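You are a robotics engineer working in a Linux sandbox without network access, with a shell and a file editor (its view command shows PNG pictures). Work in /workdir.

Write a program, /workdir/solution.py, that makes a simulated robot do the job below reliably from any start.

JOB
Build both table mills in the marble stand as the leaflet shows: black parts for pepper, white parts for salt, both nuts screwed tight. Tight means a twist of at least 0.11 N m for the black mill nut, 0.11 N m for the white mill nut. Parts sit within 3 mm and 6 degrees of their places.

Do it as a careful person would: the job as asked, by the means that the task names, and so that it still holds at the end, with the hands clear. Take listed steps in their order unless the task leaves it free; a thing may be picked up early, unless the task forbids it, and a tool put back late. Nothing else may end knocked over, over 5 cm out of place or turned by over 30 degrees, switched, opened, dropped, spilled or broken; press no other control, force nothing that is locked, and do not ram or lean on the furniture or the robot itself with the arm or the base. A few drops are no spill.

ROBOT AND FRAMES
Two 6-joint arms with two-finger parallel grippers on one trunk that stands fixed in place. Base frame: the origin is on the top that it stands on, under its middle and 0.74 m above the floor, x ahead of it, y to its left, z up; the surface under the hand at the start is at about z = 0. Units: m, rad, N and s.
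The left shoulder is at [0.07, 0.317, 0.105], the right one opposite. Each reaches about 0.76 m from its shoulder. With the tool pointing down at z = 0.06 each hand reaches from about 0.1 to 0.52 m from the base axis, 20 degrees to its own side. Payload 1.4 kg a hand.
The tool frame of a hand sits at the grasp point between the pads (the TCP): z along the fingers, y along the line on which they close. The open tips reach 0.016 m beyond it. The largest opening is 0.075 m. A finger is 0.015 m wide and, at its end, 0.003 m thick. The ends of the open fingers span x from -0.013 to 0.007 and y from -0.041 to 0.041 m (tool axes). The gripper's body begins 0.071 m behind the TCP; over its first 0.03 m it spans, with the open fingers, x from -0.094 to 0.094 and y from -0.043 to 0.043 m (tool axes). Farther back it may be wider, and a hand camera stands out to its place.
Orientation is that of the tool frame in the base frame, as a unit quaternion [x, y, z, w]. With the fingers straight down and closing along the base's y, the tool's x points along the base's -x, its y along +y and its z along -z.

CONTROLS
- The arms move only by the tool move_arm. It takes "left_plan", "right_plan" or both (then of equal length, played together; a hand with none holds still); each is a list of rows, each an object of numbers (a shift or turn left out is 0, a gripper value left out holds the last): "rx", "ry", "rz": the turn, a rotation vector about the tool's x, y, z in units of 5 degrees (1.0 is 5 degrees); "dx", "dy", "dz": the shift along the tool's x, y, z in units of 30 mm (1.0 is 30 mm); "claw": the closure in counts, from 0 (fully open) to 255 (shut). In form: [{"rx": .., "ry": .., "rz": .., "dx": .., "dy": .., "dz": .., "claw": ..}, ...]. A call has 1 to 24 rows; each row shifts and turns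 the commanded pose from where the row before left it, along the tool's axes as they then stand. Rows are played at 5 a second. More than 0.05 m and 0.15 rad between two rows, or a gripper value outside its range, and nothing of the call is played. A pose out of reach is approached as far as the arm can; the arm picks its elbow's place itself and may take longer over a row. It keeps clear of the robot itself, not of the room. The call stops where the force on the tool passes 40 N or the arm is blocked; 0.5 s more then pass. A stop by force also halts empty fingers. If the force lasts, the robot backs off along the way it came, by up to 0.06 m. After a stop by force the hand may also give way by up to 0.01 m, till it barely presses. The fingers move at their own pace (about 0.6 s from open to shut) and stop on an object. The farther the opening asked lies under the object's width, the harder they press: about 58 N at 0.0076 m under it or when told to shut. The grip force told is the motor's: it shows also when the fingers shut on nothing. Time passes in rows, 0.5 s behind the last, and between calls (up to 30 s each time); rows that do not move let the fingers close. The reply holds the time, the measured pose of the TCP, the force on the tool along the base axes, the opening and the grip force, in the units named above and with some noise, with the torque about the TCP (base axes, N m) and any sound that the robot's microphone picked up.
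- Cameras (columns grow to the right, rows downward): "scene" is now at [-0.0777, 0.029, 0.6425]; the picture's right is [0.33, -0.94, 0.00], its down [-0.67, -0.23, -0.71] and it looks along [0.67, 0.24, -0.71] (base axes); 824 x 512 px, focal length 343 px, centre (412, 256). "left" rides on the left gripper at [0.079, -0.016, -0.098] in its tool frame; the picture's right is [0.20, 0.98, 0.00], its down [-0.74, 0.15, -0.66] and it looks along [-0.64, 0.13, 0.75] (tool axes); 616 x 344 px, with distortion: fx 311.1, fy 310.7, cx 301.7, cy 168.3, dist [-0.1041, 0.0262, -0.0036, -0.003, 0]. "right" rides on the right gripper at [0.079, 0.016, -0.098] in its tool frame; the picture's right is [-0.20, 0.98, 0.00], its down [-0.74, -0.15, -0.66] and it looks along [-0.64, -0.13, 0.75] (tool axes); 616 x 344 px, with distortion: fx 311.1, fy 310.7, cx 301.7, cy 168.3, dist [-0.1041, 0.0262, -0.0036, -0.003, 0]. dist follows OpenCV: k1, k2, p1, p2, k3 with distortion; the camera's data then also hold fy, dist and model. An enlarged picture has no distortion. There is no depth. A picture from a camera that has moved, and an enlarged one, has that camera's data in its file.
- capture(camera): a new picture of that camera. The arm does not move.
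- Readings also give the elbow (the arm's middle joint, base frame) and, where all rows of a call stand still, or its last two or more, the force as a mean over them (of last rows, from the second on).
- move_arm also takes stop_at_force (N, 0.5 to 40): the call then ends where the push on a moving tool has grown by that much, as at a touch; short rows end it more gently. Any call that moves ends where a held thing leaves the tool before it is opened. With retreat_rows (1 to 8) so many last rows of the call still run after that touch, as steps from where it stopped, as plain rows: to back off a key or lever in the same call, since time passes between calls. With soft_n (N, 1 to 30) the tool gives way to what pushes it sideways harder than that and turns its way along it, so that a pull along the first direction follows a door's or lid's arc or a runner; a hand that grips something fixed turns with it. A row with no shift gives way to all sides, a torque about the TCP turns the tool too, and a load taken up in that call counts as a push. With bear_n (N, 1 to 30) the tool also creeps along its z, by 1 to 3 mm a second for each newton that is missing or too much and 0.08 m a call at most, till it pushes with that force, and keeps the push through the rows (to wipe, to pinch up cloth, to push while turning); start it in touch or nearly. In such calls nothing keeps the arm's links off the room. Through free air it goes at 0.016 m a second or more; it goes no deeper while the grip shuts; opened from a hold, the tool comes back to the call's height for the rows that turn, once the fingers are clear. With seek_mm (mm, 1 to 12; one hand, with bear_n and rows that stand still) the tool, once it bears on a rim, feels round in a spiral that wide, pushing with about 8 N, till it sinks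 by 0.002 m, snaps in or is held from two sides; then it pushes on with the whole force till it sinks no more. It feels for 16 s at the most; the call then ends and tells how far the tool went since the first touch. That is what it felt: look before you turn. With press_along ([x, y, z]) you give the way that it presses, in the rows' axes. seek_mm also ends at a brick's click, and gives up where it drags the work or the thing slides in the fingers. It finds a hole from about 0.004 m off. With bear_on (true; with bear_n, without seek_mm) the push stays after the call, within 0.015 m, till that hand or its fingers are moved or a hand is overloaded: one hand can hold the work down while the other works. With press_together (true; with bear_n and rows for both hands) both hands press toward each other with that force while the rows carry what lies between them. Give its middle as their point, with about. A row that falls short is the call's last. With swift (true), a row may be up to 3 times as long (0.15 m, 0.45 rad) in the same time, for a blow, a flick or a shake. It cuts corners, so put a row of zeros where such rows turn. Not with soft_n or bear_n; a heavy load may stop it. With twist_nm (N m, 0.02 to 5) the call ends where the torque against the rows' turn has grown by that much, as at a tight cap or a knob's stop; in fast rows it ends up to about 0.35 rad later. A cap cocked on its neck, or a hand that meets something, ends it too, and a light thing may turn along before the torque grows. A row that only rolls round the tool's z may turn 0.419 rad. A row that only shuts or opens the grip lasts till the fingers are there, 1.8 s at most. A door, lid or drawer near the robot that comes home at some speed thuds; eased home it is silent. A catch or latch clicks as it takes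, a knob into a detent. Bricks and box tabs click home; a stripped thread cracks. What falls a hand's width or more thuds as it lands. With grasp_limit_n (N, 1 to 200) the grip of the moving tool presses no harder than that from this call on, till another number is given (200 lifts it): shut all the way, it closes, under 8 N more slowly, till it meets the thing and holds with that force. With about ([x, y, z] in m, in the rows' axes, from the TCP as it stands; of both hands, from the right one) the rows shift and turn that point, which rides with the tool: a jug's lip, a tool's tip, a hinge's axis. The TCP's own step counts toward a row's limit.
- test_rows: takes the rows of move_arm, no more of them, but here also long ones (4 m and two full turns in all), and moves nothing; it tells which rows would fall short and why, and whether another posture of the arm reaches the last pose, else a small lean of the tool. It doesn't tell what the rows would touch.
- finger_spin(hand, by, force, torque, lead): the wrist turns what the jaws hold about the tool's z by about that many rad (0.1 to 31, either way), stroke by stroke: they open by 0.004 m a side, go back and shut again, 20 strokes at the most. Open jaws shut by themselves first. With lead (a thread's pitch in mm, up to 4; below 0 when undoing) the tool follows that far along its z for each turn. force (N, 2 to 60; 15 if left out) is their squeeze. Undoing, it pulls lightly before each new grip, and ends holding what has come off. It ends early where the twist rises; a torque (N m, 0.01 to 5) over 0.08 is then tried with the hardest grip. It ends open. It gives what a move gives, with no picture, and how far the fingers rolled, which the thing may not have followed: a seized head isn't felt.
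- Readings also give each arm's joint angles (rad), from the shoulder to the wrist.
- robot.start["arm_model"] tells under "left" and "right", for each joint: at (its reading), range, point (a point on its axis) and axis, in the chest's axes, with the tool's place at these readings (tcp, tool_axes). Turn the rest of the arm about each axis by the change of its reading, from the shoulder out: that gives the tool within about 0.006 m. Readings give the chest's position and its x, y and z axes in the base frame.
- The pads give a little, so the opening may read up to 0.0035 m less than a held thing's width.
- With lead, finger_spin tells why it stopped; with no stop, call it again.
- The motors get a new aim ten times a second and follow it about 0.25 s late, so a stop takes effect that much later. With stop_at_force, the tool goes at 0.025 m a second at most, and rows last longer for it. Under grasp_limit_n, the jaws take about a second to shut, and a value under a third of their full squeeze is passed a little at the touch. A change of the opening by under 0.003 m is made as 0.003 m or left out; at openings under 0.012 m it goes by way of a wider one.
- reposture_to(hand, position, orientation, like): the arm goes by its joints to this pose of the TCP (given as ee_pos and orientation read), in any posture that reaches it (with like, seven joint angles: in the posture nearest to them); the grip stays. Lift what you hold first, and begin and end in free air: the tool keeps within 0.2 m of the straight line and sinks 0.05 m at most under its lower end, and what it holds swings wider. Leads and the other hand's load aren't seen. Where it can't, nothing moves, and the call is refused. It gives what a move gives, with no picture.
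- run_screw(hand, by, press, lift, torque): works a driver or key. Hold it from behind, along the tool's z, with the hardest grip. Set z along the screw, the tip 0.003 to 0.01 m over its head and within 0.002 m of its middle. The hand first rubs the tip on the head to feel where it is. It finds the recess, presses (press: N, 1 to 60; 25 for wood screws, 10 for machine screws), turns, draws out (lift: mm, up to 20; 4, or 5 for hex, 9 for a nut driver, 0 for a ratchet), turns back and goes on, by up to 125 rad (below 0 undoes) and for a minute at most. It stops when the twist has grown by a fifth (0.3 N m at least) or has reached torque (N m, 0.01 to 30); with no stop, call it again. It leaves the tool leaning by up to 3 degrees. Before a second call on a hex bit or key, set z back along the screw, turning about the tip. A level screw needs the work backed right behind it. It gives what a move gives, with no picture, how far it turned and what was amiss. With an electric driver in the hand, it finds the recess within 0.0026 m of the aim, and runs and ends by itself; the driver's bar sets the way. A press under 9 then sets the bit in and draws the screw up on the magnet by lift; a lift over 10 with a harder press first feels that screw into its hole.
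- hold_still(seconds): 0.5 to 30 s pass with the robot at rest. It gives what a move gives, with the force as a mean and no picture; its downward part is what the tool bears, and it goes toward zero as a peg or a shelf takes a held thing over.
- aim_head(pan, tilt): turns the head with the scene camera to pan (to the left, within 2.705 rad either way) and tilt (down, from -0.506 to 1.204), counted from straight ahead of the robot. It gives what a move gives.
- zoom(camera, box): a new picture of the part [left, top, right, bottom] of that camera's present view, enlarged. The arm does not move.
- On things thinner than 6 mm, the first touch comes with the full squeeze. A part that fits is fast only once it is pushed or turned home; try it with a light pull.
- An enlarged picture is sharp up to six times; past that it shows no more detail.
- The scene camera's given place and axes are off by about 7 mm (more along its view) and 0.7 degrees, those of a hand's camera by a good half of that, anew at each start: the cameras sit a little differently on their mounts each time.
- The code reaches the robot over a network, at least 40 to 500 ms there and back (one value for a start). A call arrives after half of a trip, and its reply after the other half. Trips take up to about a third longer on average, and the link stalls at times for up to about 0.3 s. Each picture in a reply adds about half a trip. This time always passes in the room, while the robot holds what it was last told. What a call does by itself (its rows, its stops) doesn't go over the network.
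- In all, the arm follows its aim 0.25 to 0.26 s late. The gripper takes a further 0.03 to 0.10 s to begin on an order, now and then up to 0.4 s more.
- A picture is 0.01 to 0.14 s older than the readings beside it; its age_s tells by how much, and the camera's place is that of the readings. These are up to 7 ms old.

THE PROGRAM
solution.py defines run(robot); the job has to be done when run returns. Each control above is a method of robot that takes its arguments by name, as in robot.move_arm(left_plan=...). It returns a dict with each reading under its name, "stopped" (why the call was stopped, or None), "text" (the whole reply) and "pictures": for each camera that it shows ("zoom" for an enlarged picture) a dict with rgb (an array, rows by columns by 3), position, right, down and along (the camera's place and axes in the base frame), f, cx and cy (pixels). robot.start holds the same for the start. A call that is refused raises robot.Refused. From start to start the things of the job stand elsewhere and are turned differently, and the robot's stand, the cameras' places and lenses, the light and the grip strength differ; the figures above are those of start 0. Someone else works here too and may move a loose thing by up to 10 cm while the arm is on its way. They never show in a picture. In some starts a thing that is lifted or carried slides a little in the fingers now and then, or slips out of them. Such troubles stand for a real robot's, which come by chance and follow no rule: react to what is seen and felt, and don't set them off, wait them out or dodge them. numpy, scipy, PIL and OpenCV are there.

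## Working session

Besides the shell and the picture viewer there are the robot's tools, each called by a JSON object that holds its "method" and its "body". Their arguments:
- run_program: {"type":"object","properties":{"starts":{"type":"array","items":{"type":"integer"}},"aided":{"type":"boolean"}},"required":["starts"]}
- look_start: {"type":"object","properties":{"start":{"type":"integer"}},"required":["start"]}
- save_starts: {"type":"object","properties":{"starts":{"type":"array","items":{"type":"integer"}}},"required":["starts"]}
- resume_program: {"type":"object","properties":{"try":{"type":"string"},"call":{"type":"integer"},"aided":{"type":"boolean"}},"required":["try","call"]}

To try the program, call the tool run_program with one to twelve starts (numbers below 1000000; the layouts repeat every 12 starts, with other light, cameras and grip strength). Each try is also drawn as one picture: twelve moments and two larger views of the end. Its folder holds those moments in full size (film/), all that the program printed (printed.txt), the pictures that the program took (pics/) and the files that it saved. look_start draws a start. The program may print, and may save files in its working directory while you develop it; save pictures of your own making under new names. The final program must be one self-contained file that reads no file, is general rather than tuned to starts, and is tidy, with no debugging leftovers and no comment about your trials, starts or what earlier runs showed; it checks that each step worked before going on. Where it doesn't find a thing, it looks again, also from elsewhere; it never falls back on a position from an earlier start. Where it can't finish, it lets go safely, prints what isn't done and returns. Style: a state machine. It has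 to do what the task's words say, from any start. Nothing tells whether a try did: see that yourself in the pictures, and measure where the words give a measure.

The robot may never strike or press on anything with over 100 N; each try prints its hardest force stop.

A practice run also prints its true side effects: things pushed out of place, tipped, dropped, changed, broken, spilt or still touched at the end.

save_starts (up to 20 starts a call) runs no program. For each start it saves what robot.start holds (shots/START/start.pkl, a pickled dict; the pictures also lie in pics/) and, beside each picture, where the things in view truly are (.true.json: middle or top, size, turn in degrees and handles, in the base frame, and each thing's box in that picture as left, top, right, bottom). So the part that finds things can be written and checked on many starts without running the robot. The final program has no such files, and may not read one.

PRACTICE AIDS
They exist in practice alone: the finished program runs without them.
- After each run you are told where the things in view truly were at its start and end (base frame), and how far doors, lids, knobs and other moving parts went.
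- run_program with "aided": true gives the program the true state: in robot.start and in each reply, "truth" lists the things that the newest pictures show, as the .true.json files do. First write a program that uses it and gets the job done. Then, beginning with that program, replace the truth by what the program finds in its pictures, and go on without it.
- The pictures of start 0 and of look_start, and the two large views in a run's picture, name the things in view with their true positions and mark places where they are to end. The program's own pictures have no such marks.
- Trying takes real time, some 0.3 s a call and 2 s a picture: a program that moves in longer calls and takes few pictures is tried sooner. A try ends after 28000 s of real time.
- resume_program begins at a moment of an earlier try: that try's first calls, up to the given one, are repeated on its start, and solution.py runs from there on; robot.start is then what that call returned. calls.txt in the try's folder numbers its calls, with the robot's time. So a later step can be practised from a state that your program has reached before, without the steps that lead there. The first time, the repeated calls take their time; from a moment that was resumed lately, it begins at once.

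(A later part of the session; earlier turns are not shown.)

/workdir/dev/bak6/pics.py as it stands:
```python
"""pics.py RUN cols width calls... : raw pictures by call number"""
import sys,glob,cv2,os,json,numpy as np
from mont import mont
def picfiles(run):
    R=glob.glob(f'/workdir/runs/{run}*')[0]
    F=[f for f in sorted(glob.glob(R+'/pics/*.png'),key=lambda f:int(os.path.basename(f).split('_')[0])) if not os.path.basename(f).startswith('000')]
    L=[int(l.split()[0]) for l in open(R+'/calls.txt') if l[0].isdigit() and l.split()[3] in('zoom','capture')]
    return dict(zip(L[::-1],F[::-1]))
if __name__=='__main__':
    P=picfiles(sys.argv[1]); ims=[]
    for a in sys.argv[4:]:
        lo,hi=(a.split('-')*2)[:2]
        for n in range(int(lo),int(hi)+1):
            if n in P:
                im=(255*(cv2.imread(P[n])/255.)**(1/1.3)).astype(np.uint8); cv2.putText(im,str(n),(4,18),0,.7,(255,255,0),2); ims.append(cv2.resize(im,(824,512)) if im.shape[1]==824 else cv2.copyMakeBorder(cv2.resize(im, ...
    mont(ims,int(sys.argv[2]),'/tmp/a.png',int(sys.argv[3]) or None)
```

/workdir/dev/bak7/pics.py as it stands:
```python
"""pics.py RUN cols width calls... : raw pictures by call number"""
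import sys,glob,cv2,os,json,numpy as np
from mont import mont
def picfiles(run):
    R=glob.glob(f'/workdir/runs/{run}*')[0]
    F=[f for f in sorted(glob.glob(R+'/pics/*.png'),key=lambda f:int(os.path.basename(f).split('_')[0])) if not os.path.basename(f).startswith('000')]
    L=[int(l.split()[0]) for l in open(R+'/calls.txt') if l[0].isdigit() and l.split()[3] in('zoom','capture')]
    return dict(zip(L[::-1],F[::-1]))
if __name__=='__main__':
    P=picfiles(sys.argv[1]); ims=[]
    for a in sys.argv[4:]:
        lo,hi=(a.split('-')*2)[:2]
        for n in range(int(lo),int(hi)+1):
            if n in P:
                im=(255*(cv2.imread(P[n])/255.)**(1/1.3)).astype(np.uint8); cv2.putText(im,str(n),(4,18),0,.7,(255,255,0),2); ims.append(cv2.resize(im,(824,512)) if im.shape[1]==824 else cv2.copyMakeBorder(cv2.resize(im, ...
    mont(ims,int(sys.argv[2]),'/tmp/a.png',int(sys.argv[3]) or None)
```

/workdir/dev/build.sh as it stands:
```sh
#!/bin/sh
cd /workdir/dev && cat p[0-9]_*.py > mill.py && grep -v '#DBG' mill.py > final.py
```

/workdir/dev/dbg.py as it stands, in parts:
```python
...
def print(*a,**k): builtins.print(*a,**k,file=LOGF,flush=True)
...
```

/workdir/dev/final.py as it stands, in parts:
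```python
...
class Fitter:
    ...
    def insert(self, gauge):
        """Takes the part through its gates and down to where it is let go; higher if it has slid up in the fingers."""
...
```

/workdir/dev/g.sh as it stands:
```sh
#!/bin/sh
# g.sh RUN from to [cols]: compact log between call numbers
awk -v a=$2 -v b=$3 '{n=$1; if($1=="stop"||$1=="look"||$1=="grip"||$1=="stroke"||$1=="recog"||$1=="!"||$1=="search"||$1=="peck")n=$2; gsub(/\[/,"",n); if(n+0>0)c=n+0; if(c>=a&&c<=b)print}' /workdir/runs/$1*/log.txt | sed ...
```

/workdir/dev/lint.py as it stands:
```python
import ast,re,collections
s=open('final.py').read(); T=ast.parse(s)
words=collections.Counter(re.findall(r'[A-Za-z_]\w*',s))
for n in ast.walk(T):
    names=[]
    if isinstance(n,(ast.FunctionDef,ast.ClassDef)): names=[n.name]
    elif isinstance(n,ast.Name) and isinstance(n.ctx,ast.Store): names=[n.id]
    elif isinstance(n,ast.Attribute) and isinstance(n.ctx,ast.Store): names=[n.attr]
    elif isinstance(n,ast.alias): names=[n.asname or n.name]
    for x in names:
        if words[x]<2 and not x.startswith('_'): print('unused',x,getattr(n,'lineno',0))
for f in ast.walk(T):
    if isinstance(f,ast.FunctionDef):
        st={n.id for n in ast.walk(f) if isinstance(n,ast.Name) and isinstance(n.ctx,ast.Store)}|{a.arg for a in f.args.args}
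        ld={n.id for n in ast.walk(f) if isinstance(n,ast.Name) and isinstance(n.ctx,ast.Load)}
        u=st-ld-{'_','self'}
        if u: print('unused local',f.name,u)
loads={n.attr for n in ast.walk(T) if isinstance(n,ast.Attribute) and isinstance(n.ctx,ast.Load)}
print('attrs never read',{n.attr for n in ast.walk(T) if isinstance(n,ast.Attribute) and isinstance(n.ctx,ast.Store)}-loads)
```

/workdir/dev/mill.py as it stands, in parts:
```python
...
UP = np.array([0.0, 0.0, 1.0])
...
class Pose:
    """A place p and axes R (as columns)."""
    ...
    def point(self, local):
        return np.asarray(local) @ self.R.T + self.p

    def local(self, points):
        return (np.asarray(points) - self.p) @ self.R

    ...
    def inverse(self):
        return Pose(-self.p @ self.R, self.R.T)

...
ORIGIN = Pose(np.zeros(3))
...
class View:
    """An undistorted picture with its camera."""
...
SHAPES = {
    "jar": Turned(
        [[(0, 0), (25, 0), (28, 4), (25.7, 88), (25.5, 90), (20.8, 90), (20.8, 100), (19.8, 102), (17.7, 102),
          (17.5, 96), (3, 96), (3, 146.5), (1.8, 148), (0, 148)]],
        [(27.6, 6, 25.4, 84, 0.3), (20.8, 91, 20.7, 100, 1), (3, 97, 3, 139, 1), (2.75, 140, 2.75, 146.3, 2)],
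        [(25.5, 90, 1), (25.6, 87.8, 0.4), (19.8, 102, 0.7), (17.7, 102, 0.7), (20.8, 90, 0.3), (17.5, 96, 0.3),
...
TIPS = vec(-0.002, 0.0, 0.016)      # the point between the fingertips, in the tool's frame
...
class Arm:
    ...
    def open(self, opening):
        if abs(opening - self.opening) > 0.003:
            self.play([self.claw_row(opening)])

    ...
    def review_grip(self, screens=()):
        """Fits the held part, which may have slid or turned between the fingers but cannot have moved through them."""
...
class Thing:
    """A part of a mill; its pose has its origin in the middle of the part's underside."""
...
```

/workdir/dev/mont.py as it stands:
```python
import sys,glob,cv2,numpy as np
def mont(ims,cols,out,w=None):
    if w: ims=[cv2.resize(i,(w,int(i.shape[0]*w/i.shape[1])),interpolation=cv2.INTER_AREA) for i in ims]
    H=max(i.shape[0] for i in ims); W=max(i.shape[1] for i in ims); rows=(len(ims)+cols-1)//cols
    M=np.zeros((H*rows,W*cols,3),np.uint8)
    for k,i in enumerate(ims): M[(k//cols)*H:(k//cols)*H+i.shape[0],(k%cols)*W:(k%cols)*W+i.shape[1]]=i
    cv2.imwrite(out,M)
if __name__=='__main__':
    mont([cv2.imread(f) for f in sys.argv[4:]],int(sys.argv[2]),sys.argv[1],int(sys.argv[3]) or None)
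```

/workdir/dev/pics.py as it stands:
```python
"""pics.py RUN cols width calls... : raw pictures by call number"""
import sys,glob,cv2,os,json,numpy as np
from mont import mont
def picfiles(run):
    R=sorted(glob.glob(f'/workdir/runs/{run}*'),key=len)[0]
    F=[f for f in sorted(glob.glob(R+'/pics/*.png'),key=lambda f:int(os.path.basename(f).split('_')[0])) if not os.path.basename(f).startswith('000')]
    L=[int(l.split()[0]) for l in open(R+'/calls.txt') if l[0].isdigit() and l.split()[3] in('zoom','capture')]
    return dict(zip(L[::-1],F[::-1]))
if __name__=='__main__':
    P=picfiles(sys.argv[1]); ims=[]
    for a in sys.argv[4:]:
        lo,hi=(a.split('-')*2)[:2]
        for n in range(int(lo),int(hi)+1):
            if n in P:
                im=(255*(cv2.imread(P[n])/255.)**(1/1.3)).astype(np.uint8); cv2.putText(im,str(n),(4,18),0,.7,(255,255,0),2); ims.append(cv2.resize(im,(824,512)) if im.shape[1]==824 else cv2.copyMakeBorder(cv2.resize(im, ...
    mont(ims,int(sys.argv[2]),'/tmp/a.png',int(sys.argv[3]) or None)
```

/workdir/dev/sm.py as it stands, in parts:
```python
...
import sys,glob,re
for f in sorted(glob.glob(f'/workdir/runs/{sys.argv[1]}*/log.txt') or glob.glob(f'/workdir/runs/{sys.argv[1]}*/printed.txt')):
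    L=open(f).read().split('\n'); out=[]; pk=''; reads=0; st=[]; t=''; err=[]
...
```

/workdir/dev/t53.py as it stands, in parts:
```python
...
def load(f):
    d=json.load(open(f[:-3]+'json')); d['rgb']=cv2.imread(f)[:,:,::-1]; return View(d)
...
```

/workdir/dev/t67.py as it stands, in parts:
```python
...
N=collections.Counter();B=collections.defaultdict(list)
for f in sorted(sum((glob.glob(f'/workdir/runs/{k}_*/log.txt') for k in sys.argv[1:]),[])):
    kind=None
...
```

```bash
cd /workdir/dev; sh g.sh 050 353 800 220 | grep -v " G \[" | head -90
```

```text
[361 t314 cpu3] WAKE
[361 t314 cpu3] SURVEY
 changes 391 [('black ring', 0.7, array([390.9, 577.1, 17.]), array([-0.3, 1. , -0.]))]
 stand [331. 273.6] -87.0 lack [('ring', 'white')] clutter 8 crs0.84 crs0.80 nub0.85 cob0.75 cow0.88 nuw0.94 rib0.70L
[395 t332 cpu15] PICK left black ring [390.9 577.1 17.] lying lean -0.24 side 0.47 open 0.0 hold 0.017
 shove black ring [-42.5 -73.6 0.] tip [3.7 6.5 15.8]
 recog 398 ring-0.0:0.79/0.84 ring-0.0:0.61/0.65 ring+0.0:0.37/0.36 ring+1.0:0.39/0.40 pale 0.45 det 0.39 off [0.8 4.3 -0.3]
 look 402 0.72 d0.3 [-13.1 -21.2 54.5]
 look 404 0.73 d0.2 [-11.6 -19.6 38.9]
 shoved 408 [(array([390., 576., 16.]), 88, 13.0)] -> [(array([357., 533., 16.]), 90, 9.0)]
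[408 t349 cpu15] SURVEY
 changes 439 []
 stand [331. 273.6] -87.0 lack [('ring', 'white')] clutter 8 crs0.85 crs0.80 nub0.85 cow0.88 cob0.76 nuw0.94 rib1.00L
[443 t368 cpu27] PICK left black ring [361.1 525.6 17.] lying lean 0.65 side 0.0 open 0.054 hold 0.019
 recog 446 ring-0.0:0.78/0.83 ring-0.0:0.78/0.83 nut+1.0:0.43/0.40 ring+0.0:0.35/0.36 pale 0.29 det 0.5 off [-4.8 9.6 -2.9]
 look 449 0.81 d0.4 [4.4 -1.4 27.]
 look 451 0.80 d0.4 [7.3 1. 10.]
 look 453 0.79 d0.4 [9.5 0.7 -0.9]
 look 455 0.80 d0.4 [7.2 0.3 -3.8]
 grip 458 [7.2 0. -3.8] -> [7.1 0.5 -4.5] [-0.8 -0. 0.6] w 0.0322 0.78
[458 t382 cpu28] DELIVER
 grip 462 [7.1 0.5 -4.5] -> [7.2 0.3 -4.8] [-0.8 -0. 0.6] w 0.0322 0.8
 stop 464 row 13 : the force on the tool cha [0.7 -1.8 -0.3]
[466 t402 cpu29] SURVEY
 changes 493 []
 stand [331. 273.6] -87.0 lack [('ring', 'white')] clutter 7 crs0.85 crs0.80 nub0.85 cob0.76 cow0.88 nuw0.94 rib0.97
[496 t408 cpu38] PICK left black ring [285.8 24.6 12.] lean 0.35 side 0.0 open 0.054 hold 0.012
 recog 499 ring+1.0:0.87/0.93 ring+1.0:0.87/0.92 nut+1.0:0.36/0.33 nut-1.0:0.31/0.27 pale 0.29 det 0.41 off [-7.1 -12.5 5.3]
 look 502 0.89 d0.3 [3.5 0. 61.8]
 look 504 0.92 d0.3 [3.8 1.7 38.9]
 look 506 0.91 d0.3 [1.4 1.6 28.3]
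 look 508 0.90 d0.3 [1.2 1.2 26.3]
 look 510 0.90 d0.3 [1.8 0.2 25.5]
 grip 513 [1.8 0. 25.5] -> [2.8 -0.2 26.1] [-0.3 0. -0.9] w 0.0323 0.81
[513 t434 cpu39] DELIVER
 peck 546 ok [-0. -0.6] play 0.95 next [0. -0.2]
the ring of the pepper mill is in place
[554 t470 cpu46] SEARCH
 bearings 556 right [0.2 -4. 0.7]
 search 572 True 948 -> 805 ['white cone', 'white nut'] 6.1
 bearings 574 right [3. -2.2 1.7]
 search 586 True 805 -> 643 ['white cone', 'white nut'] 5.3
 bearings 588 right [4.5 -1.2 1.8]
 search 598 True 643 -> 500 ['white nut', 'white ring'] 4.9
 stand [331. 273.6] -87.0 lack [] clutter 7 crs0.85 crs0.80 nub0.85 cob0.76 cow0.88 nuw0.94 riw0.78
[602 t508 cpu63] PICK left white ring [123.9 389.7 12.] lean -0.33 side -0.01 open 0.046 hold 0.012
 recog 605 ring+1.0:0.95/1.02 ring+1.0:0.95/1.01 nut-1.0:0.75/0.74 cone+1.0:0.45/0.41 pale 2.7 det 0.96 off [-0.4 -1. -2.9]
 look 608 0.92 d0.7 [-7. 1.3 61.7]
 look 610 0.88 d0.6 [-3.3 0.9 39.5]
 look 612 0.88 d0.7 [-6.5 1.5 27.3]
 look 614 0.87 d0.7 [-6.4 1. 25.8]
 look 616 0.86 d0.7 [-4.8 -1.3 28.3]
 grip 619 [-4.8 0. 28.3] -> [-5.4 0.2 27.9] [0.3 -0. -0.9] w 0.0318 0.9
[619 t522 cpu65] DELIVER
 grip 622 [-5.4 0.2 27.9] -> [-5.3 0.3 27.8] [0.3 -0. -0.9] w 0.0318 0.9
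 stop 624 row 7 : F [-1.1 0.8 0.2]
[626 t535 cpu65] SURVEY
 stand [331. 273.6] -87.0 lack [] clutter 8 crs0.85 crs0.80 nub0.85 cow0.88 cob0.76 nuw0.94 riw0.93
[650 t549 cpu73] PICK left white ring [228.5 28.3 12.] lean 0.35 side -0.0 open 0.054 hold 0.012
 recog 653 ring+1.0:0.91/0.97 ring+1.0:0.91/0.97 nut-1.0:0.55/0.55 nut+1.0:0.39/0.36 pale 1.9 det 0.89 off [-9.2 -12.6 6.6]
 look 656 0.88 d0.4 [2.5 -1.5 61.1]
 look 658 0.83 d0.3 [2.9 2.6 40.1]
 look 660 0.87 d0.3 [2.3 2.1 26.5]
 look 662 0.87 d0.3 [2.7 -0.2 26.7]
 stop 664 row 4 : the held thing left the to [0.2 0.2 -1.4]
pick: the left arm stopped in row 4 (left hand): the held thing left the tool
[664 t563 cpu74] RECOVER
[666 t566 cpu74] SURVEY
 stand [331. 273.6] -87.0 lack [] clutter 9 crs0.85 crs0.80 nub0.85 cob0.76 cow0.88 nuw0.94 riw0.91
[688 t570 cpu81] PICK left white ring [217.6 25.8 12.] lean 0.35 side 0.0 open 0.054 hold 0.012
 recog 691 ring+1.0:0.91/0.97 ring+1.0:0.91/0.97 nut-1.0:0.56/0.56 nut+1.0:0.38/0.35 pale 1.82 det 0.81 off [-9.5 -12.5 6.3]
 look 694 0.88 d0.5 [3.6 -1.6 62.]
 look 696 0.85 d0.3 [2.8 2.4 39.1]
 look 698 0.87 d0.3 [3.6 2.1 27.]
 look 700 0.87 d0.3 [-0.4 1.6 25.9]
 look 702 0.86 d0.3 [1.1 -0.3 26.2]
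 grip 705 [1.1 0. 26.2] -> [2.3 0.1 26.8] [-0.3 0. -0.9] w 0.0326 0.8
[705 t594 cpu82] DELIVER
 peck 734 ok [-0. -0.4] play 0.95 next [0. -0.2]
the ring of the salt mill is in place
Traceback (most recent call last):
 File "solution.py", line 5, in run
 try: dbg.fresh(robot,353,(.33,.273,-87),(2,2))
 ~~~~~~~~~^^^^^^^^^^^^^^^^^^^^^^^^^^^^^^^^
 File "/workdir/dev/dbg.py", line 213, in fresh
 job.run()
 ~~~~~~~^^
 File "/workdir/dev/mill.py", line 2781, in run
 state = state()
 File "/workdir/dev/dbg.py", line 45, in new
```

```bash
cd /workdir/runs; grep -H "held thing left\|lost its hold" */printed.txt */log.txt 2>/dev/null | grep -v injected | grep -v "  stop" | sed 's/the left arm stopped in//; s/the right arm stopped in/R/; s/(left hand): the held thing left the tool//; s/(right hand): the held thing left the tool//; s/\/printed.txt//; s/\/log.txt//' | awk '{printf "%s; ", $0}'; echo; cat ../dev/stub_inject.py
```

```text
014_start0:pick:  row 4 ; 018_start1:pick:  row 4 ; 018_start5:pick:  row 4 ; 020_start6:deliver:  row 6 ; 020_start6:deliver: R row 10 ; 021_start7:deliver:  row 7 ; 021_start7:deliver:  row 1 ; 032_start38:deliver:  row 18 ; 042_start105:deliver:  row 6 ; 042_start105:deliver:  row 11 ; 042_start107:deliver:  row 9 ; 046_start115:deliver:  row 1 ; 049_start117:deliver:  row 5 ; 049_start117:deliver:  row 8 ; 049_start117:pick:  row 4 ; 049_start121:pick:  row 4 ; 049_start121:pick:  row 4 ; 049_start124:deliver:  row 8 ; 027_start0:deliver:  row 9 ; 027_start1:deliver:  row 14 ; 027_start6:deliver:  row 7 ; 029_start0:deliver:  row 1 ; 030_start19:pick: R row 4 ; 030_start19:deliver:  row 8 ; 031_start27:deliver:  row 15 ; 031_start27:pick:  row 3 ; 031_start31:deliver:  row 6 ; 031_start31:deliver: R row 16 ; 031_start31:deliver:  row 6 ; 034_start39:deliver: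  row 9 ; 034_start44:pick:  row 4 ; 036_start48:deliver:  row 9 ; 036_start49:pick:  row 4 ; 036_start56:deliver:  row 8 ; 036_start56:deliver: R row 6 ; 036_start56:deliver:  row 9 ; 036_start58:deliver: R row 7 ; 039_start63:deliver:  row 5 ; 039_start63:deliver:  row 11 ; 039_start64:deliver:  row 5 ; 039_start64:deliver:  row 20 ; 039_start68:deliver: R row 14 ; 039_start71:deliver:  row 6 ; 050_start117:pick:  row 4 ; 
import sys; sys.path.insert(0,'/workdir/dev')
import mill, dbg, traceback, resource
dbg.OPT.update(pkl=False,snap=True,cap=2400,drop={k:.3 for k in mill.STEPS},most={k:1 for k in mill.STEPS},only_to_mill=False,share=(.1,1.))
def run(robot):
    try: mill.run(robot)
    except Exception as e: dbg.print(traceback.format_exc()); print(repr(e))
    finally: dbg.print(dbg.now(),resource.getrusage(resource.RUSAGE_SELF).ru_maxrss//1024,'MB END')
```

```bash
cd /workdir/dev; cat > t78.py <<'E'
"""review_grip on the slid crown of 049/124"""
import json,cv2,numpy as np,mill,pickle,glob
from mill import *
from pics import picfiles
np.set_printoptions(precision=1,suppress=True,linewidth=170)
P=picfiles('049_start124')
def view(n):
    d=json.load(open(P[n][:-3]+'json')); d['rgb']=cv2.imread(P[n])[...,::-1].copy(); return View(d)
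j=pickle.load(open(sorted(glob.glob('/workdir/runs/048_start114/snap/*.pkl'))[-1],'rb')); arm=j.crew.left
R0=glob.glob('/workdir/runs/049_start124/pics/*.json')
cam=Pose(arm.camera.place,(arm.camera.whole.axes@arm.camera.first_pose.R).T)
def tool(n):
    v=view(n); return Pose(v.eye,v.axes.T)*cam.inverse()
class A(Arm):
    def __init__(s): pass
    pose=None; opening=.052
a=A(); S=SHAPES['crown']; a.load=Thing('crown','steel',ORIGIN)
t=tool(661); print(t.p*1000,t.R[:,2]*100)
g=t.inverse()*Pose(t.point(TIPS)-UP*.025); a.first_grip=a.grip=g
for n in (664,667):
    a.pose=tool(n); vs=iter([view(n),view(n+1)])
    a.camera=type('C',(),dict(look=lambda s,*k: next(vs)))()
    f=a.review_grip(); print(n,f and f.score,'hold',a.grip.local(TIPS)*1000,a.grip.axis*100,g.axis*100)
E
python t78.py
```

```text
[ 228.9 -187.3   42.5] [  3.5 -34.3 -93.8]
664 0.7373221532120701 hold [ -0.3 -10.6  45.2] [-38.    0.5 -92.5] [-33.7  -7.6 -93.8]
667 0.8909273893162832 hold [ -1.5 -10.2  47. ] [-41.4   0.7 -91. ] [-33.7  -7.6 -93.8]
```

```bash
cd /workdir/dev; sh build.sh; python lint.py; awk 'length>120' final.py; cat > ../solution.py <<'E'
import sys; sys.path.insert(0,'/workdir/dev')
import mill, dbg, traceback, resource
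dbg.OPT.update(pkl=False,snap=True,cap=3600,drop=dict(jar=.25,spring=.4,ring=.7,cone=.4,crown=.5,nut=.7),most=dict(jar=1,spring=1,ring=3,cone=1,crown=2,nut=3),only_to_mill=False,share=(.1,.85))
def run(robot):
    try: mill.run(robot)
    except Exception as e: dbg.print(traceback.format_exc()); print(repr(e))
    finally: dbg.print(dbg.now(),resource.getrusage(resource.RUSAGE_SELF).ru_maxrss//1024,'MB END')
E
df -h /workdir | tail -1
```

```text
unused local votes {'guess'}
unused local try_out {'lying', 'kinds'}
attrs never read set()
/dev/vda        252G   53G   29G  65% /
```

{"method": "run_program", "body": {"starts": [73,74,75,76,77,81,82,83], "aided": true}}

```text
start 73: the program ran to its end; ended at 1983 s after 1821 calls; force stops 0; side effects: none; picture: runs/051_start73/film.png
truly, at the start (base frame, m): marble mill stand middle [0.312, 0.384, 0.013], turned -88.0 degrees; peppercorn jar middle [0.242, 0.067, 0.074], turned -109.0 degrees; mill spring middle [0.375, 0.201, 0.008], turned 155.0 degrees; black grinding ring middle [0.216, 0.576, 0.012], turned -27.0 degrees; black grinding cone middle [0.235, 0.187, 0.01], turned -142.0 degrees; steel mill crown middle [0.332, 0.037, 0.025], turned -16.0 degrees; rock salt jar middle [0.148, 0.178, 0.074], turned 73.0 degrees; mill spring middle [0.14, 0.485, 0.008], turned 35.0 degrees; white grinding ring middle [0.413, 0.468, 0.012], turned 43.0 degrees; white grinding cone middle [0.294, 0.238, 0.01], turned 167.0 degrees; steel mill crown middle [0.333, 0.143, 0.025], turned 11.0 degrees; black mill nut middle [0.325, 0.584, 0.009], turned -145.0 degrees; white mill nut middle [0.447, 0.168, 0.009], turned 34.0 degrees; red crossbar middle [0.35, -0.25, 0.021], turned 0.0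 degrees; black thumb nut middle [0.415, -0.38, 0.009], turned -180.0 degrees; bar rest middle [0.35, -0.205, 0.007], turned 0.0 degrees
truly, at the end (base frame, m): marble mill stand middle [0.313, 0.384, 0.013], turned -88.0 degrees; peppercorn jar middle [0.32, 0.441, 0.086], turned -145.0 degrees; mill spring middle [0.32, 0.441, 0.116], turned 76.0 degrees; steel mill crown middle [0.32, 0.441, 0.127], turned 12.0 degrees; rock salt jar middle [0.324, 0.33, 0.086], turned 45.0 degrees; white grinding ring middle [0.324, 0.33, 0.12], turned -105.0 degrees; steel mill crown middle [0.324, 0.33, 0.127], turned 1.0 degrees; black mill nut middle [0.32, 0.441, 0.16], turned 162.0 degrees; white mill nut middle [0.324, 0.33, 0.16], turned -14.0 degrees

start 74: the program ran to its end; ended at 3304 s after 3600 calls; force stops 0; side effects: pp head was pushed out of place; picture: runs/051_start74/film.png
truly, at the start (base frame, m): marble mill stand middle [0.304, 0.42, 0.013], turned -92.0 degrees; peppercorn jar middle [0.406, 0.322, 0.074], turned -6.0 degrees; mill spring middle [0.357, 0.159, 0.008], turned -17.0 degrees; black grinding ring middle [0.275, 0.624, 0.012], turned -71.0 degrees; black grinding cone middle [0.127, 0.495, 0.01], turned -115.0 degrees; steel mill crown middle [0.31, 0.053, 0.025], turned -144.0 degrees; rock salt jar middle [0.137, -0.029, 0.074], turned 165.0 degrees; mill spring middle [0.56, 0.514, 0.008], turned 93.0 degrees; white grinding ring middle [0.35, 0.582, 0.012], turned -179.0 degrees; white grinding cone middle [0.393, 0.078, 0.01], turned -159.0 degrees; steel mill crown middle [0.338, 0.236, 0.025], turned 138.0 degrees; white mill nut middle [0.414, 0.225, 0.009], turned 76.0 degrees; red crossbar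 middle [0.35, -0.25, 0.021], turned 0.0 degrees; black thumb nut middle [0.415, -0.38, 0.009], turned -180.0 degrees; bar rest middle [0.35, -0.205, 0.007], turned 0.0 degrees; funnel bridge middle [0.35, -0.165, 0.018], turned 0.0 degrees
truly, at the end (base frame, m): marble mill stand middle [0.305, 0.42, 0.013], turned -92.0 degrees; peppercorn jar middle [0.315, 0.475, 0.086], turned 4.0 degrees; black grinding ring middle [0.316, 0.475, 0.12], turned 106.0 degrees; black grinding cone middle [0.316, 0.475, 0.134], turned -149.0 degrees; steel mill crown middle [0.315, 0.475, 0.127], turned -74.0 degrees; rock salt jar middle [0.312, 0.366, 0.086], turned 131.0 degrees; mill spring middle [0.312, 0.365, 0.116], turned -1.0 degrees; white grinding ring middle [0.312, 0.366, 0.12], turned 50.0 degrees; steel mill crown middle [0.311, 0.366, 0.127], turned -24.0 degrees; black mill nut middle [0.23, 0.413, 0.013], turned -20.0 degrees; white mill nut middle [0.312, 0.366, 0.16], turned 118.0 degrees; red crossbar middle [0.35, 0.146, 0.007], turned -121.0 degrees; mill parts board middle [0.195, 0.385, 0.01], turned -90.0 degrees; leaflet middle [0.566, 0.264, 0.133], turned -90.0 degrees; funnel bridge middle [0.35, -0.165, 0.018], turned 0.0 degrees
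RuntimeError('cap')

start 75: the program ran to its end; ended at 1848 s after 1705 calls; force stops 0; side effects: none; picture: runs/051_start75/film.png
truly, at the start (base frame, m): marble mill stand middle [0.368, 0.299, 0.013], turned -89.0 degrees; peppercorn jar middle [0.404, 0.023, 0.074], turned 116.0 degrees; mill spring middle [0.451, 0.374, 0.008], turned -151.0 degrees; black grinding ring middle [0.417, 0.106, 0.012], turned -120.0 degrees; black grinding cone middle [0.407, 0.441, 0.01], turned -131.0 degrees; steel mill crown middle [0.558, -0.094, 0.025], turned -149.0 degrees; rock salt jar middle [0.208, 0.096, 0.074], turned -10.0 degrees; mill spring middle [0.292, 0.373, 0.008], turned 109.0 degrees; white grinding ring middle [0.142, 0.427, 0.012], turned -114.0 degrees; steel mill crown middle [0.315, 0.092, 0.025], turned 99.0 degrees; white mill nut middle [0.397, -0.076, 0.009], turned 50.0 degrees; red crossbar middle [0.4, -0.3, 0.021], turned 0.0 degrees; bar rest middle [0.4, -0.255, 0.007], turned 0.0 degrees; funnel bridge middle [0.4, -0.215, 0.018], turned 0.0 degrees; black thumb nut middle [0.465, -0.43, 0.009], turned -180.0 degrees; red press base middle [0.35, -0.465, 0.097], turned -90.0 degrees
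truly, at the end (base frame, m): marble mill stand middle [0.368, 0.299, 0.013], turned -89.0 degrees; peppercorn jar middle [0.377, 0.355, 0.086], turned 35.0 degrees; mill spring middle [0.378, 0.244, 0.116], turned -173.0 degrees; black grinding ring middle [0.376, 0.355, 0.12], turned -174.0 degrees; black grinding cone middle [0.377, 0.356, 0.134], turned -169.0 degrees; steel mill crown middle [0.377, 0.355, 0.127], turned 179.0 degrees; rock salt jar middle [0.378, 0.245, 0.086], turned -177.0 degrees; steel mill crown middle [0.378, 0.245, 0.127], turned 86.0 degrees; black mill nut middle [0.377, 0.355, 0.16], turned -97.0 degrees; white mill nut middle [0.378, 0.245, 0.16], turned 27.0 degrees

start 76: the program ran to its end; ended at 1962 s after 1837 calls; force stops 0; side effects: none; picture: runs/051_start76/film.png
truly, at the start (base frame, m): marble mill stand middle [0.338, 0.267, 0.013], turned -91.0 degrees; peppercorn jar middle [0.152, 0.009, 0.074], turned -17.0 degrees; mill spring middle [0.327, 0.04, 0.008], turned 61.0 degrees; black grinding ring middle [0.466, 0.256, 0.012], turned 56.0 degrees; black grinding cone middle [0.435, 0.351, 0.01], turned -29.0 degrees; steel mill crown middle [0.226, -0.203, 0.025], turned -3.0 degrees; rock salt jar middle [0.461, -0.208, 0.074], turned -94.0 degrees; mill spring middle [0.411, 0.414, 0.008], turned -139.0 degrees; white grinding ring middle [0.157, 0.236, 0.012], turned 41.0 degrees; steel mill crown middle [0.402, 0.102, 0.025], turned 177.0 degrees; black mill nut middle [0.31, 0.421, 0.009], turned -99.0 degrees; white mill nut middle [0.492, 0.396, 0.009], turned -48.0 degrees; funnel bridge middle [0.4, -0.315, 0.018], turned 0.0 degrees; bar rest middle [0.4, -0.355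, 0.007], turned 0.0 degrees; red crossbar middle [0.4, -0.4, 0.021], turned 0.0 degrees; mill parts board middle [0.245, 0.235, 0.01], turned -90.0 degrees
truly, at the end (base frame, m): marble mill stand middle [0.338, 0.267, 0.013], turned -91.0 degrees; peppercorn jar middle [0.349, 0.323, 0.086], turned 27.0 degrees; black grinding ring middle [0.349, 0.323, 0.12], turned -20.0 degrees; black grinding cone middle [0.348, 0.324, 0.134], turned -7.0 degrees; steel mill crown middle [0.348, 0.324, 0.127], turned 40.0 degrees; rock salt jar middle [0.346, 0.213, 0.086], turned 119.0 degrees; mill spring middle [0.349, 0.324, 0.116], turned 114.0 degrees; steel mill crown middle [0.346, 0.214, 0.127], turned 4.0 degrees; black mill nut middle [0.349, 0.323, 0.16], turned -156.0 degrees; white mill nut middle [0.346, 0.213, 0.16], turned 3.0 degrees

start 77: the program ran to its end; ended at 2029 s after 1485 calls; force stops 0; side effects: none; picture: runs/051_start77/film.png
truly, at the start (base frame, m): marble mill stand middle [0.29, 0.274, 0.013], turned -93.0 degrees; peppercorn jar middle [0.39, 0.026, 0.074], turned 3.0 degrees; mill spring middle [0.302, 0.082, 0.008], turned 33.0 degrees; black grinding ring middle [0.346, 0.527, 0.012], turned -144.0 degrees; black grinding cone middle [0.567, 0.394, 0.01], turned 140.0 degrees; steel mill crown middle [0.15, -0.104, 0.025], turned -178.0 degrees; rock salt jar middle [0.06, 0.128, 0.074], turned -156.0 degrees; mill spring middle [0.251, 0.133, 0.008], turned 84.0 degrees; white grinding ring middle [0.246, 0.496, 0.012], turned 103.0 degrees; steel mill crown middle [0.146, 0.045, 0.025], turned -81.0 degrees; black mill nut middle [0.399, 0.281, 0.009], turned -88.0 degrees; white mill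 nut middle [0.357, -0.045, 0.009], turned 75.0 degrees; funnel bridge middle [0.35, -0.265, 0.018], turned 0.0 degrees; red crossbar middle [0.35, -0.35, 0.021], turned 0.0 degrees; bar rest middle [0.35, -0.305, 0.007], turned 0.0 degrees; black thumb nut middle [0.415, -0.48, 0.009], turned -180.0 degrees
truly, at the end (base frame, m): marble mill stand middle [0.291, 0.274, 0.013], turned -93.0 degrees; peppercorn jar middle [0.303, 0.329, 0.086], turned -174.0 degrees; black grinding ring middle [0.302, 0.328, 0.12], turned -24.0 degrees; black grinding cone middle [0.302, 0.329, 0.134], turned -87.0 degrees; steel mill crown middle [0.304, 0.329, 0.127], turned 34.0 degrees; rock salt jar middle [0.298, 0.219, 0.086], turned 88.0 degrees; steel mill crown middle [0.298, 0.219, 0.127], turned 166.0 degrees; black mill nut middle [0.303, 0.329, 0.16], turned -128.0 degrees; white mill nut middle [0.298, 0.219, 0.16], turned -35.0 degrees

start 81: the program ran to its end; ended at 1694 s after 1450 calls; force stops 0; side effects: none; picture: runs/051_start81/film.png
truly, at the start (base frame, m): marble mill stand middle [0.33, 0.273, 0.013], turned -87.0 degrees; peppercorn jar middle [0.365, 0.026, 0.074], turned -91.0 degrees; mill spring middle [0.532, 0.458, 0.008], turned 140.0 degrees; steel mill crown middle [0.494, -0.123, 0.025], turned -122.0 degrees; rock salt jar middle [0.219, 0.049, 0.074], turned -175.0 degrees; mill spring middle [0.391, 0.133, 0.008], turned 48.0 degrees; white grinding cone middle [0.223, 0.119, 0.01], turned 154.0 degrees; steel mill crown middle [0.11, -0.091, 0.025], turned 122.0 degrees; black mill nut middle [0.287, 0.121, 0.009], turned 44.0 degrees; white mill nut middle [0.116, 0.209, 0.009], turned -85.0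 degrees; funnel bridge middle [0.35, -0.265, 0.018], turned 0.0 degrees; red crossbar middle [0.35, -0.35, 0.021], turned 0.0 degrees; bar rest middle [0.35, -0.305, 0.007], turned 0.0 degrees; black thumb nut middle [0.415, -0.48, 0.009], turned -180.0 degrees; leaflet middle [0.577, 0.147, 0.133], turned -89.0 degrees; mill parts board middle [0.195, 0.285, 0.01], turned -90.0 degrees
truly, at the end (base frame, m): marble mill stand middle [0.331, 0.273, 0.013], turned -87.0 degrees; peppercorn jar middle [0.337, 0.33, 0.086], turned -165.0 degrees; steel mill crown middle [0.338, 0.33, 0.127], turned 136.0 degrees; rock salt jar middle [0.342, 0.219, 0.086], turned -164.0 degrees; mill spring middle [0.342, 0.22, 0.116], turned -53.0 degrees; steel mill crown middle [0.342, 0.22, 0.127], turned -142.0 degrees; black mill nut middle [0.337, 0.33, 0.16], turned 20.0 degrees; white mill nut middle [0.342, 0.219, 0.16], turned -22.0 degrees

start 82: the program ran to its end; ended at 1744 s after 1416 calls; force stops 0; side effects: none; picture: runs/051_start82/film.png
truly, at the start (base frame, m): marble mill stand middle [0.38, 0.301, 0.013], turned -89.0 degrees; peppercorn jar middle [0.246, 0.042, 0.074], turned -123.0 degrees; mill spring middle [0.461, 0.28, 0.008], turned 32.0 degrees; black grinding ring middle [0.478, 0.346, 0.012], turned -82.0 degrees; black grinding cone middle [0.223, 0.517, 0.01], turned 115.0 degrees; steel mill crown middle [0.484, -0.071, 0.025], turned 144.0 degrees; rock salt jar middle [0.38, 0.129, 0.074], turned 36.0 degrees; white grinding ring middle [0.506, 0.484, 0.012], turned -66.0 degrees; white grinding cone middle [0.355, 0.521, 0.01], turned -179.0 degrees; steel mill crown middle [0.373, 0.031, 0.025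], turned 41.0 degrees; black mill nut middle [0.46, 0.017, 0.009], turned -135.0 degrees; white mill nut middle [0.284, 0.132, 0.009], turned -8.0 degrees; red crossbar middle [0.4, -0.3, 0.021], turned 0.0 degrees; bar rest middle [0.4, -0.255, 0.007], turned 0.0 degrees; funnel bridge middle [0.4, -0.215, 0.018], turned 0.0 degrees; black thumb nut middle [0.465, -0.43, 0.009], turned -180.0 degrees
truly, at the end (base frame, m): marble mill stand middle [0.38, 0.301, 0.013], turned -89.0 degrees; peppercorn jar middle [0.387, 0.358, 0.086], turned 45.0 degrees; mill spring middle [0.39, 0.247, 0.116], turned -29.0 degrees; black grinding ring middle [0.386, 0.357, 0.12], turned -15.0 degrees; steel mill crown middle [0.387, 0.357, 0.127], turned -31.0 degrees; rock salt jar middle [0.39, 0.247, 0.086], turned 14.0 degrees; white grinding ring middle [0.39, 0.247, 0.12], turned -132.0 degrees; white grinding cone middle [0.39, 0.247, 0.134], turned 93.0 degrees; steel mill crown middle [0.39, 0.247, 0.127], turned -92.0 degrees; black mill nut middle [0.387, 0.358, 0.16], turned 57.0 degrees; white mill nut middle [0.39, 0.247, 0.16], turned 2.0 degrees

start 83: the program ran to its end; ended at 1738 s after 1750 calls; force stops 0; side effects: none; picture: runs/051_start83/film.png
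truly, at the start (base frame, m): marble mill stand middle [0.384, 0.333, 0.013], turned -99.0 degrees; peppercorn jar middle [0.432, 0.147, 0.074], turned -21.0 degrees; mill spring middle [0.512, 0.507, 0.008], turned 72.0 degrees; black grinding ring middle [0.318, 0.162, 0.012], turned 78.0 degrees; black grinding cone middle [0.215, 0.566, 0.01], turned -12.0 degrees; steel mill crown middle [0.508, -0.095, 0.025], turned 36.0 degrees; rock salt jar middle [0.363, 0.064, 0.074], turned -89.0 degrees; mill spring middle [0.374, 0.512, 0.008], turned -35.0 degrees; white grinding ring middle [0.149, 0.389, 0.012], turned -16.0 degrees; white grinding cone middle [0.432, 0.513, 0.01], turned 147.0 degrees; steel mill crown middle [0.19, 0.129, 0.025], turned 83.0 degrees; black mill nut middle [0.126, 0.201, 0.009], turned -10.0 degrees; white mill nut middle [0.429, 0.033, 0.009], turned -45.0 degrees; red crossbar middle [0.4, -0.3, 0.021], turned 0.0 degrees; bar rest middle [0.4, -0.255, 0.007], turned 0.0 degrees; funnel bridge middle [0.4, -0.215, 0.018], turned 0.0 degrees
truly, at the end (base frame, m): marble mill stand middle [0.385, 0.333, 0.013], turned -99.0 degrees; peppercorn jar middle [0.403, 0.387, 0.086], turned -34.0 degrees; mill spring middle [0.385, 0.279, 0.116], turned -109.0 degrees; black grinding cone middle [0.402, 0.387, 0.134], turned -116.0 degrees; steel mill crown middle [0.384, 0.279, 0.127], turned -123.0 degrees; rock salt jar middle [0.385, 0.278, 0.086], turned -117.0 degrees; mill spring middle [0.403, 0.387, 0.116], turned -101.0 degrees; white grinding ring middle [0.384, 0.278, 0.12], turned 22.0 degrees; white grinding cone middle [0.384, 0.279, 0.134], turned -67.0 degrees; steel mill crown middle [0.403, 0.387, 0.127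], turned 53.0 degrees; black mill nut middle [0.403, 0.387, 0.16], turned -57.0 degrees; white mill nut middle [0.385, 0.278, 0.16], turned -174.0 degrees
```

```bash
cd /workdir; ls runs | tail -15; df -h /workdir | tail -1
```

```text
049_start120
049_start121
049_start122
049_start123
049_start124
049_start125
050_start117
051_start73
051_start74
051_start75
051_start76
051_start77
051_start81
051_start82
051_start83
/dev/vda        252G   63G   19G  78% /
```

```bash
cd /workdir/dev; cat g.sh; wc -l p*_*.py; wc -l ../runs/051_start74/log.txt; cut -c1-200 ../runs/051_start74/printed.txt | head -60
```

```text
#!/bin/sh
# g.sh RUN from to [cols]: compact log between call numbers
awk -v a=$2 -v b=$3 '{n=$1; if($1=="stop"||$1=="look"||$1=="grip"||$1=="stroke"||$1=="recog"||$1=="!"||$1=="search"||$1=="peck")n=$2; gsub(/\[/,"",n); if(n+0>0)c=n+0; if(c>=a&&c<=b)print}' /workdir/runs/$1*/log.txt | sed 's/  */ /g; s/\[ /[/g; s/ \]/]/g; s/the force on the tool chan/F/' | cut -c1-${4:-150}
   130 p1_base.py
   559 p2_vision.py
   352 p3_arm.py
   178 p4_world.py
   417 p5_survey.py
   159 p6_plan.py
   110 p7_scout.py
   406 p8_pick.py
   448 p9_fit.py
   197 p9_job.py
  2956 total
970 ../runs/051_start74/log.txt
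RuntimeError('cap')
```

```bash
cd /workdir/dev; grep -n -E '^(!|state|\[|inject|found|search|lost|trouble|pick|choose|part)' ../runs/051_start74/log.txt | head -5; awk '{print $1}' ../runs/051_start74/log.txt | sed 's/[0-9]\+/N/g' | sort | uniq -c | sort -rn | head -20
```

```text
1:[2 t0 cpu0] WAKE
2:[13 t16 cpu2] SURVEY
5:[66 t16 cpu28] PICK left black jar [408.6 324.   74. ]  lean 0.5 side 0.0 open 0.075 hold 0.076
11:[79 t62 cpu30] DELIVER
14:[83 t68 cpu30] RECOVER
    156 [N
    142 look
    117 N
     84 search
     83 bearings
     56 grip
     47 recog
     44 stand
     34 UNMATCHED
     28 stroke
     24 changes
     23 stop
     22 peck
     15 File
     14 pick:
     12 the
     11 deliver:
     11 INJECT
      6 !
      4 watch
```

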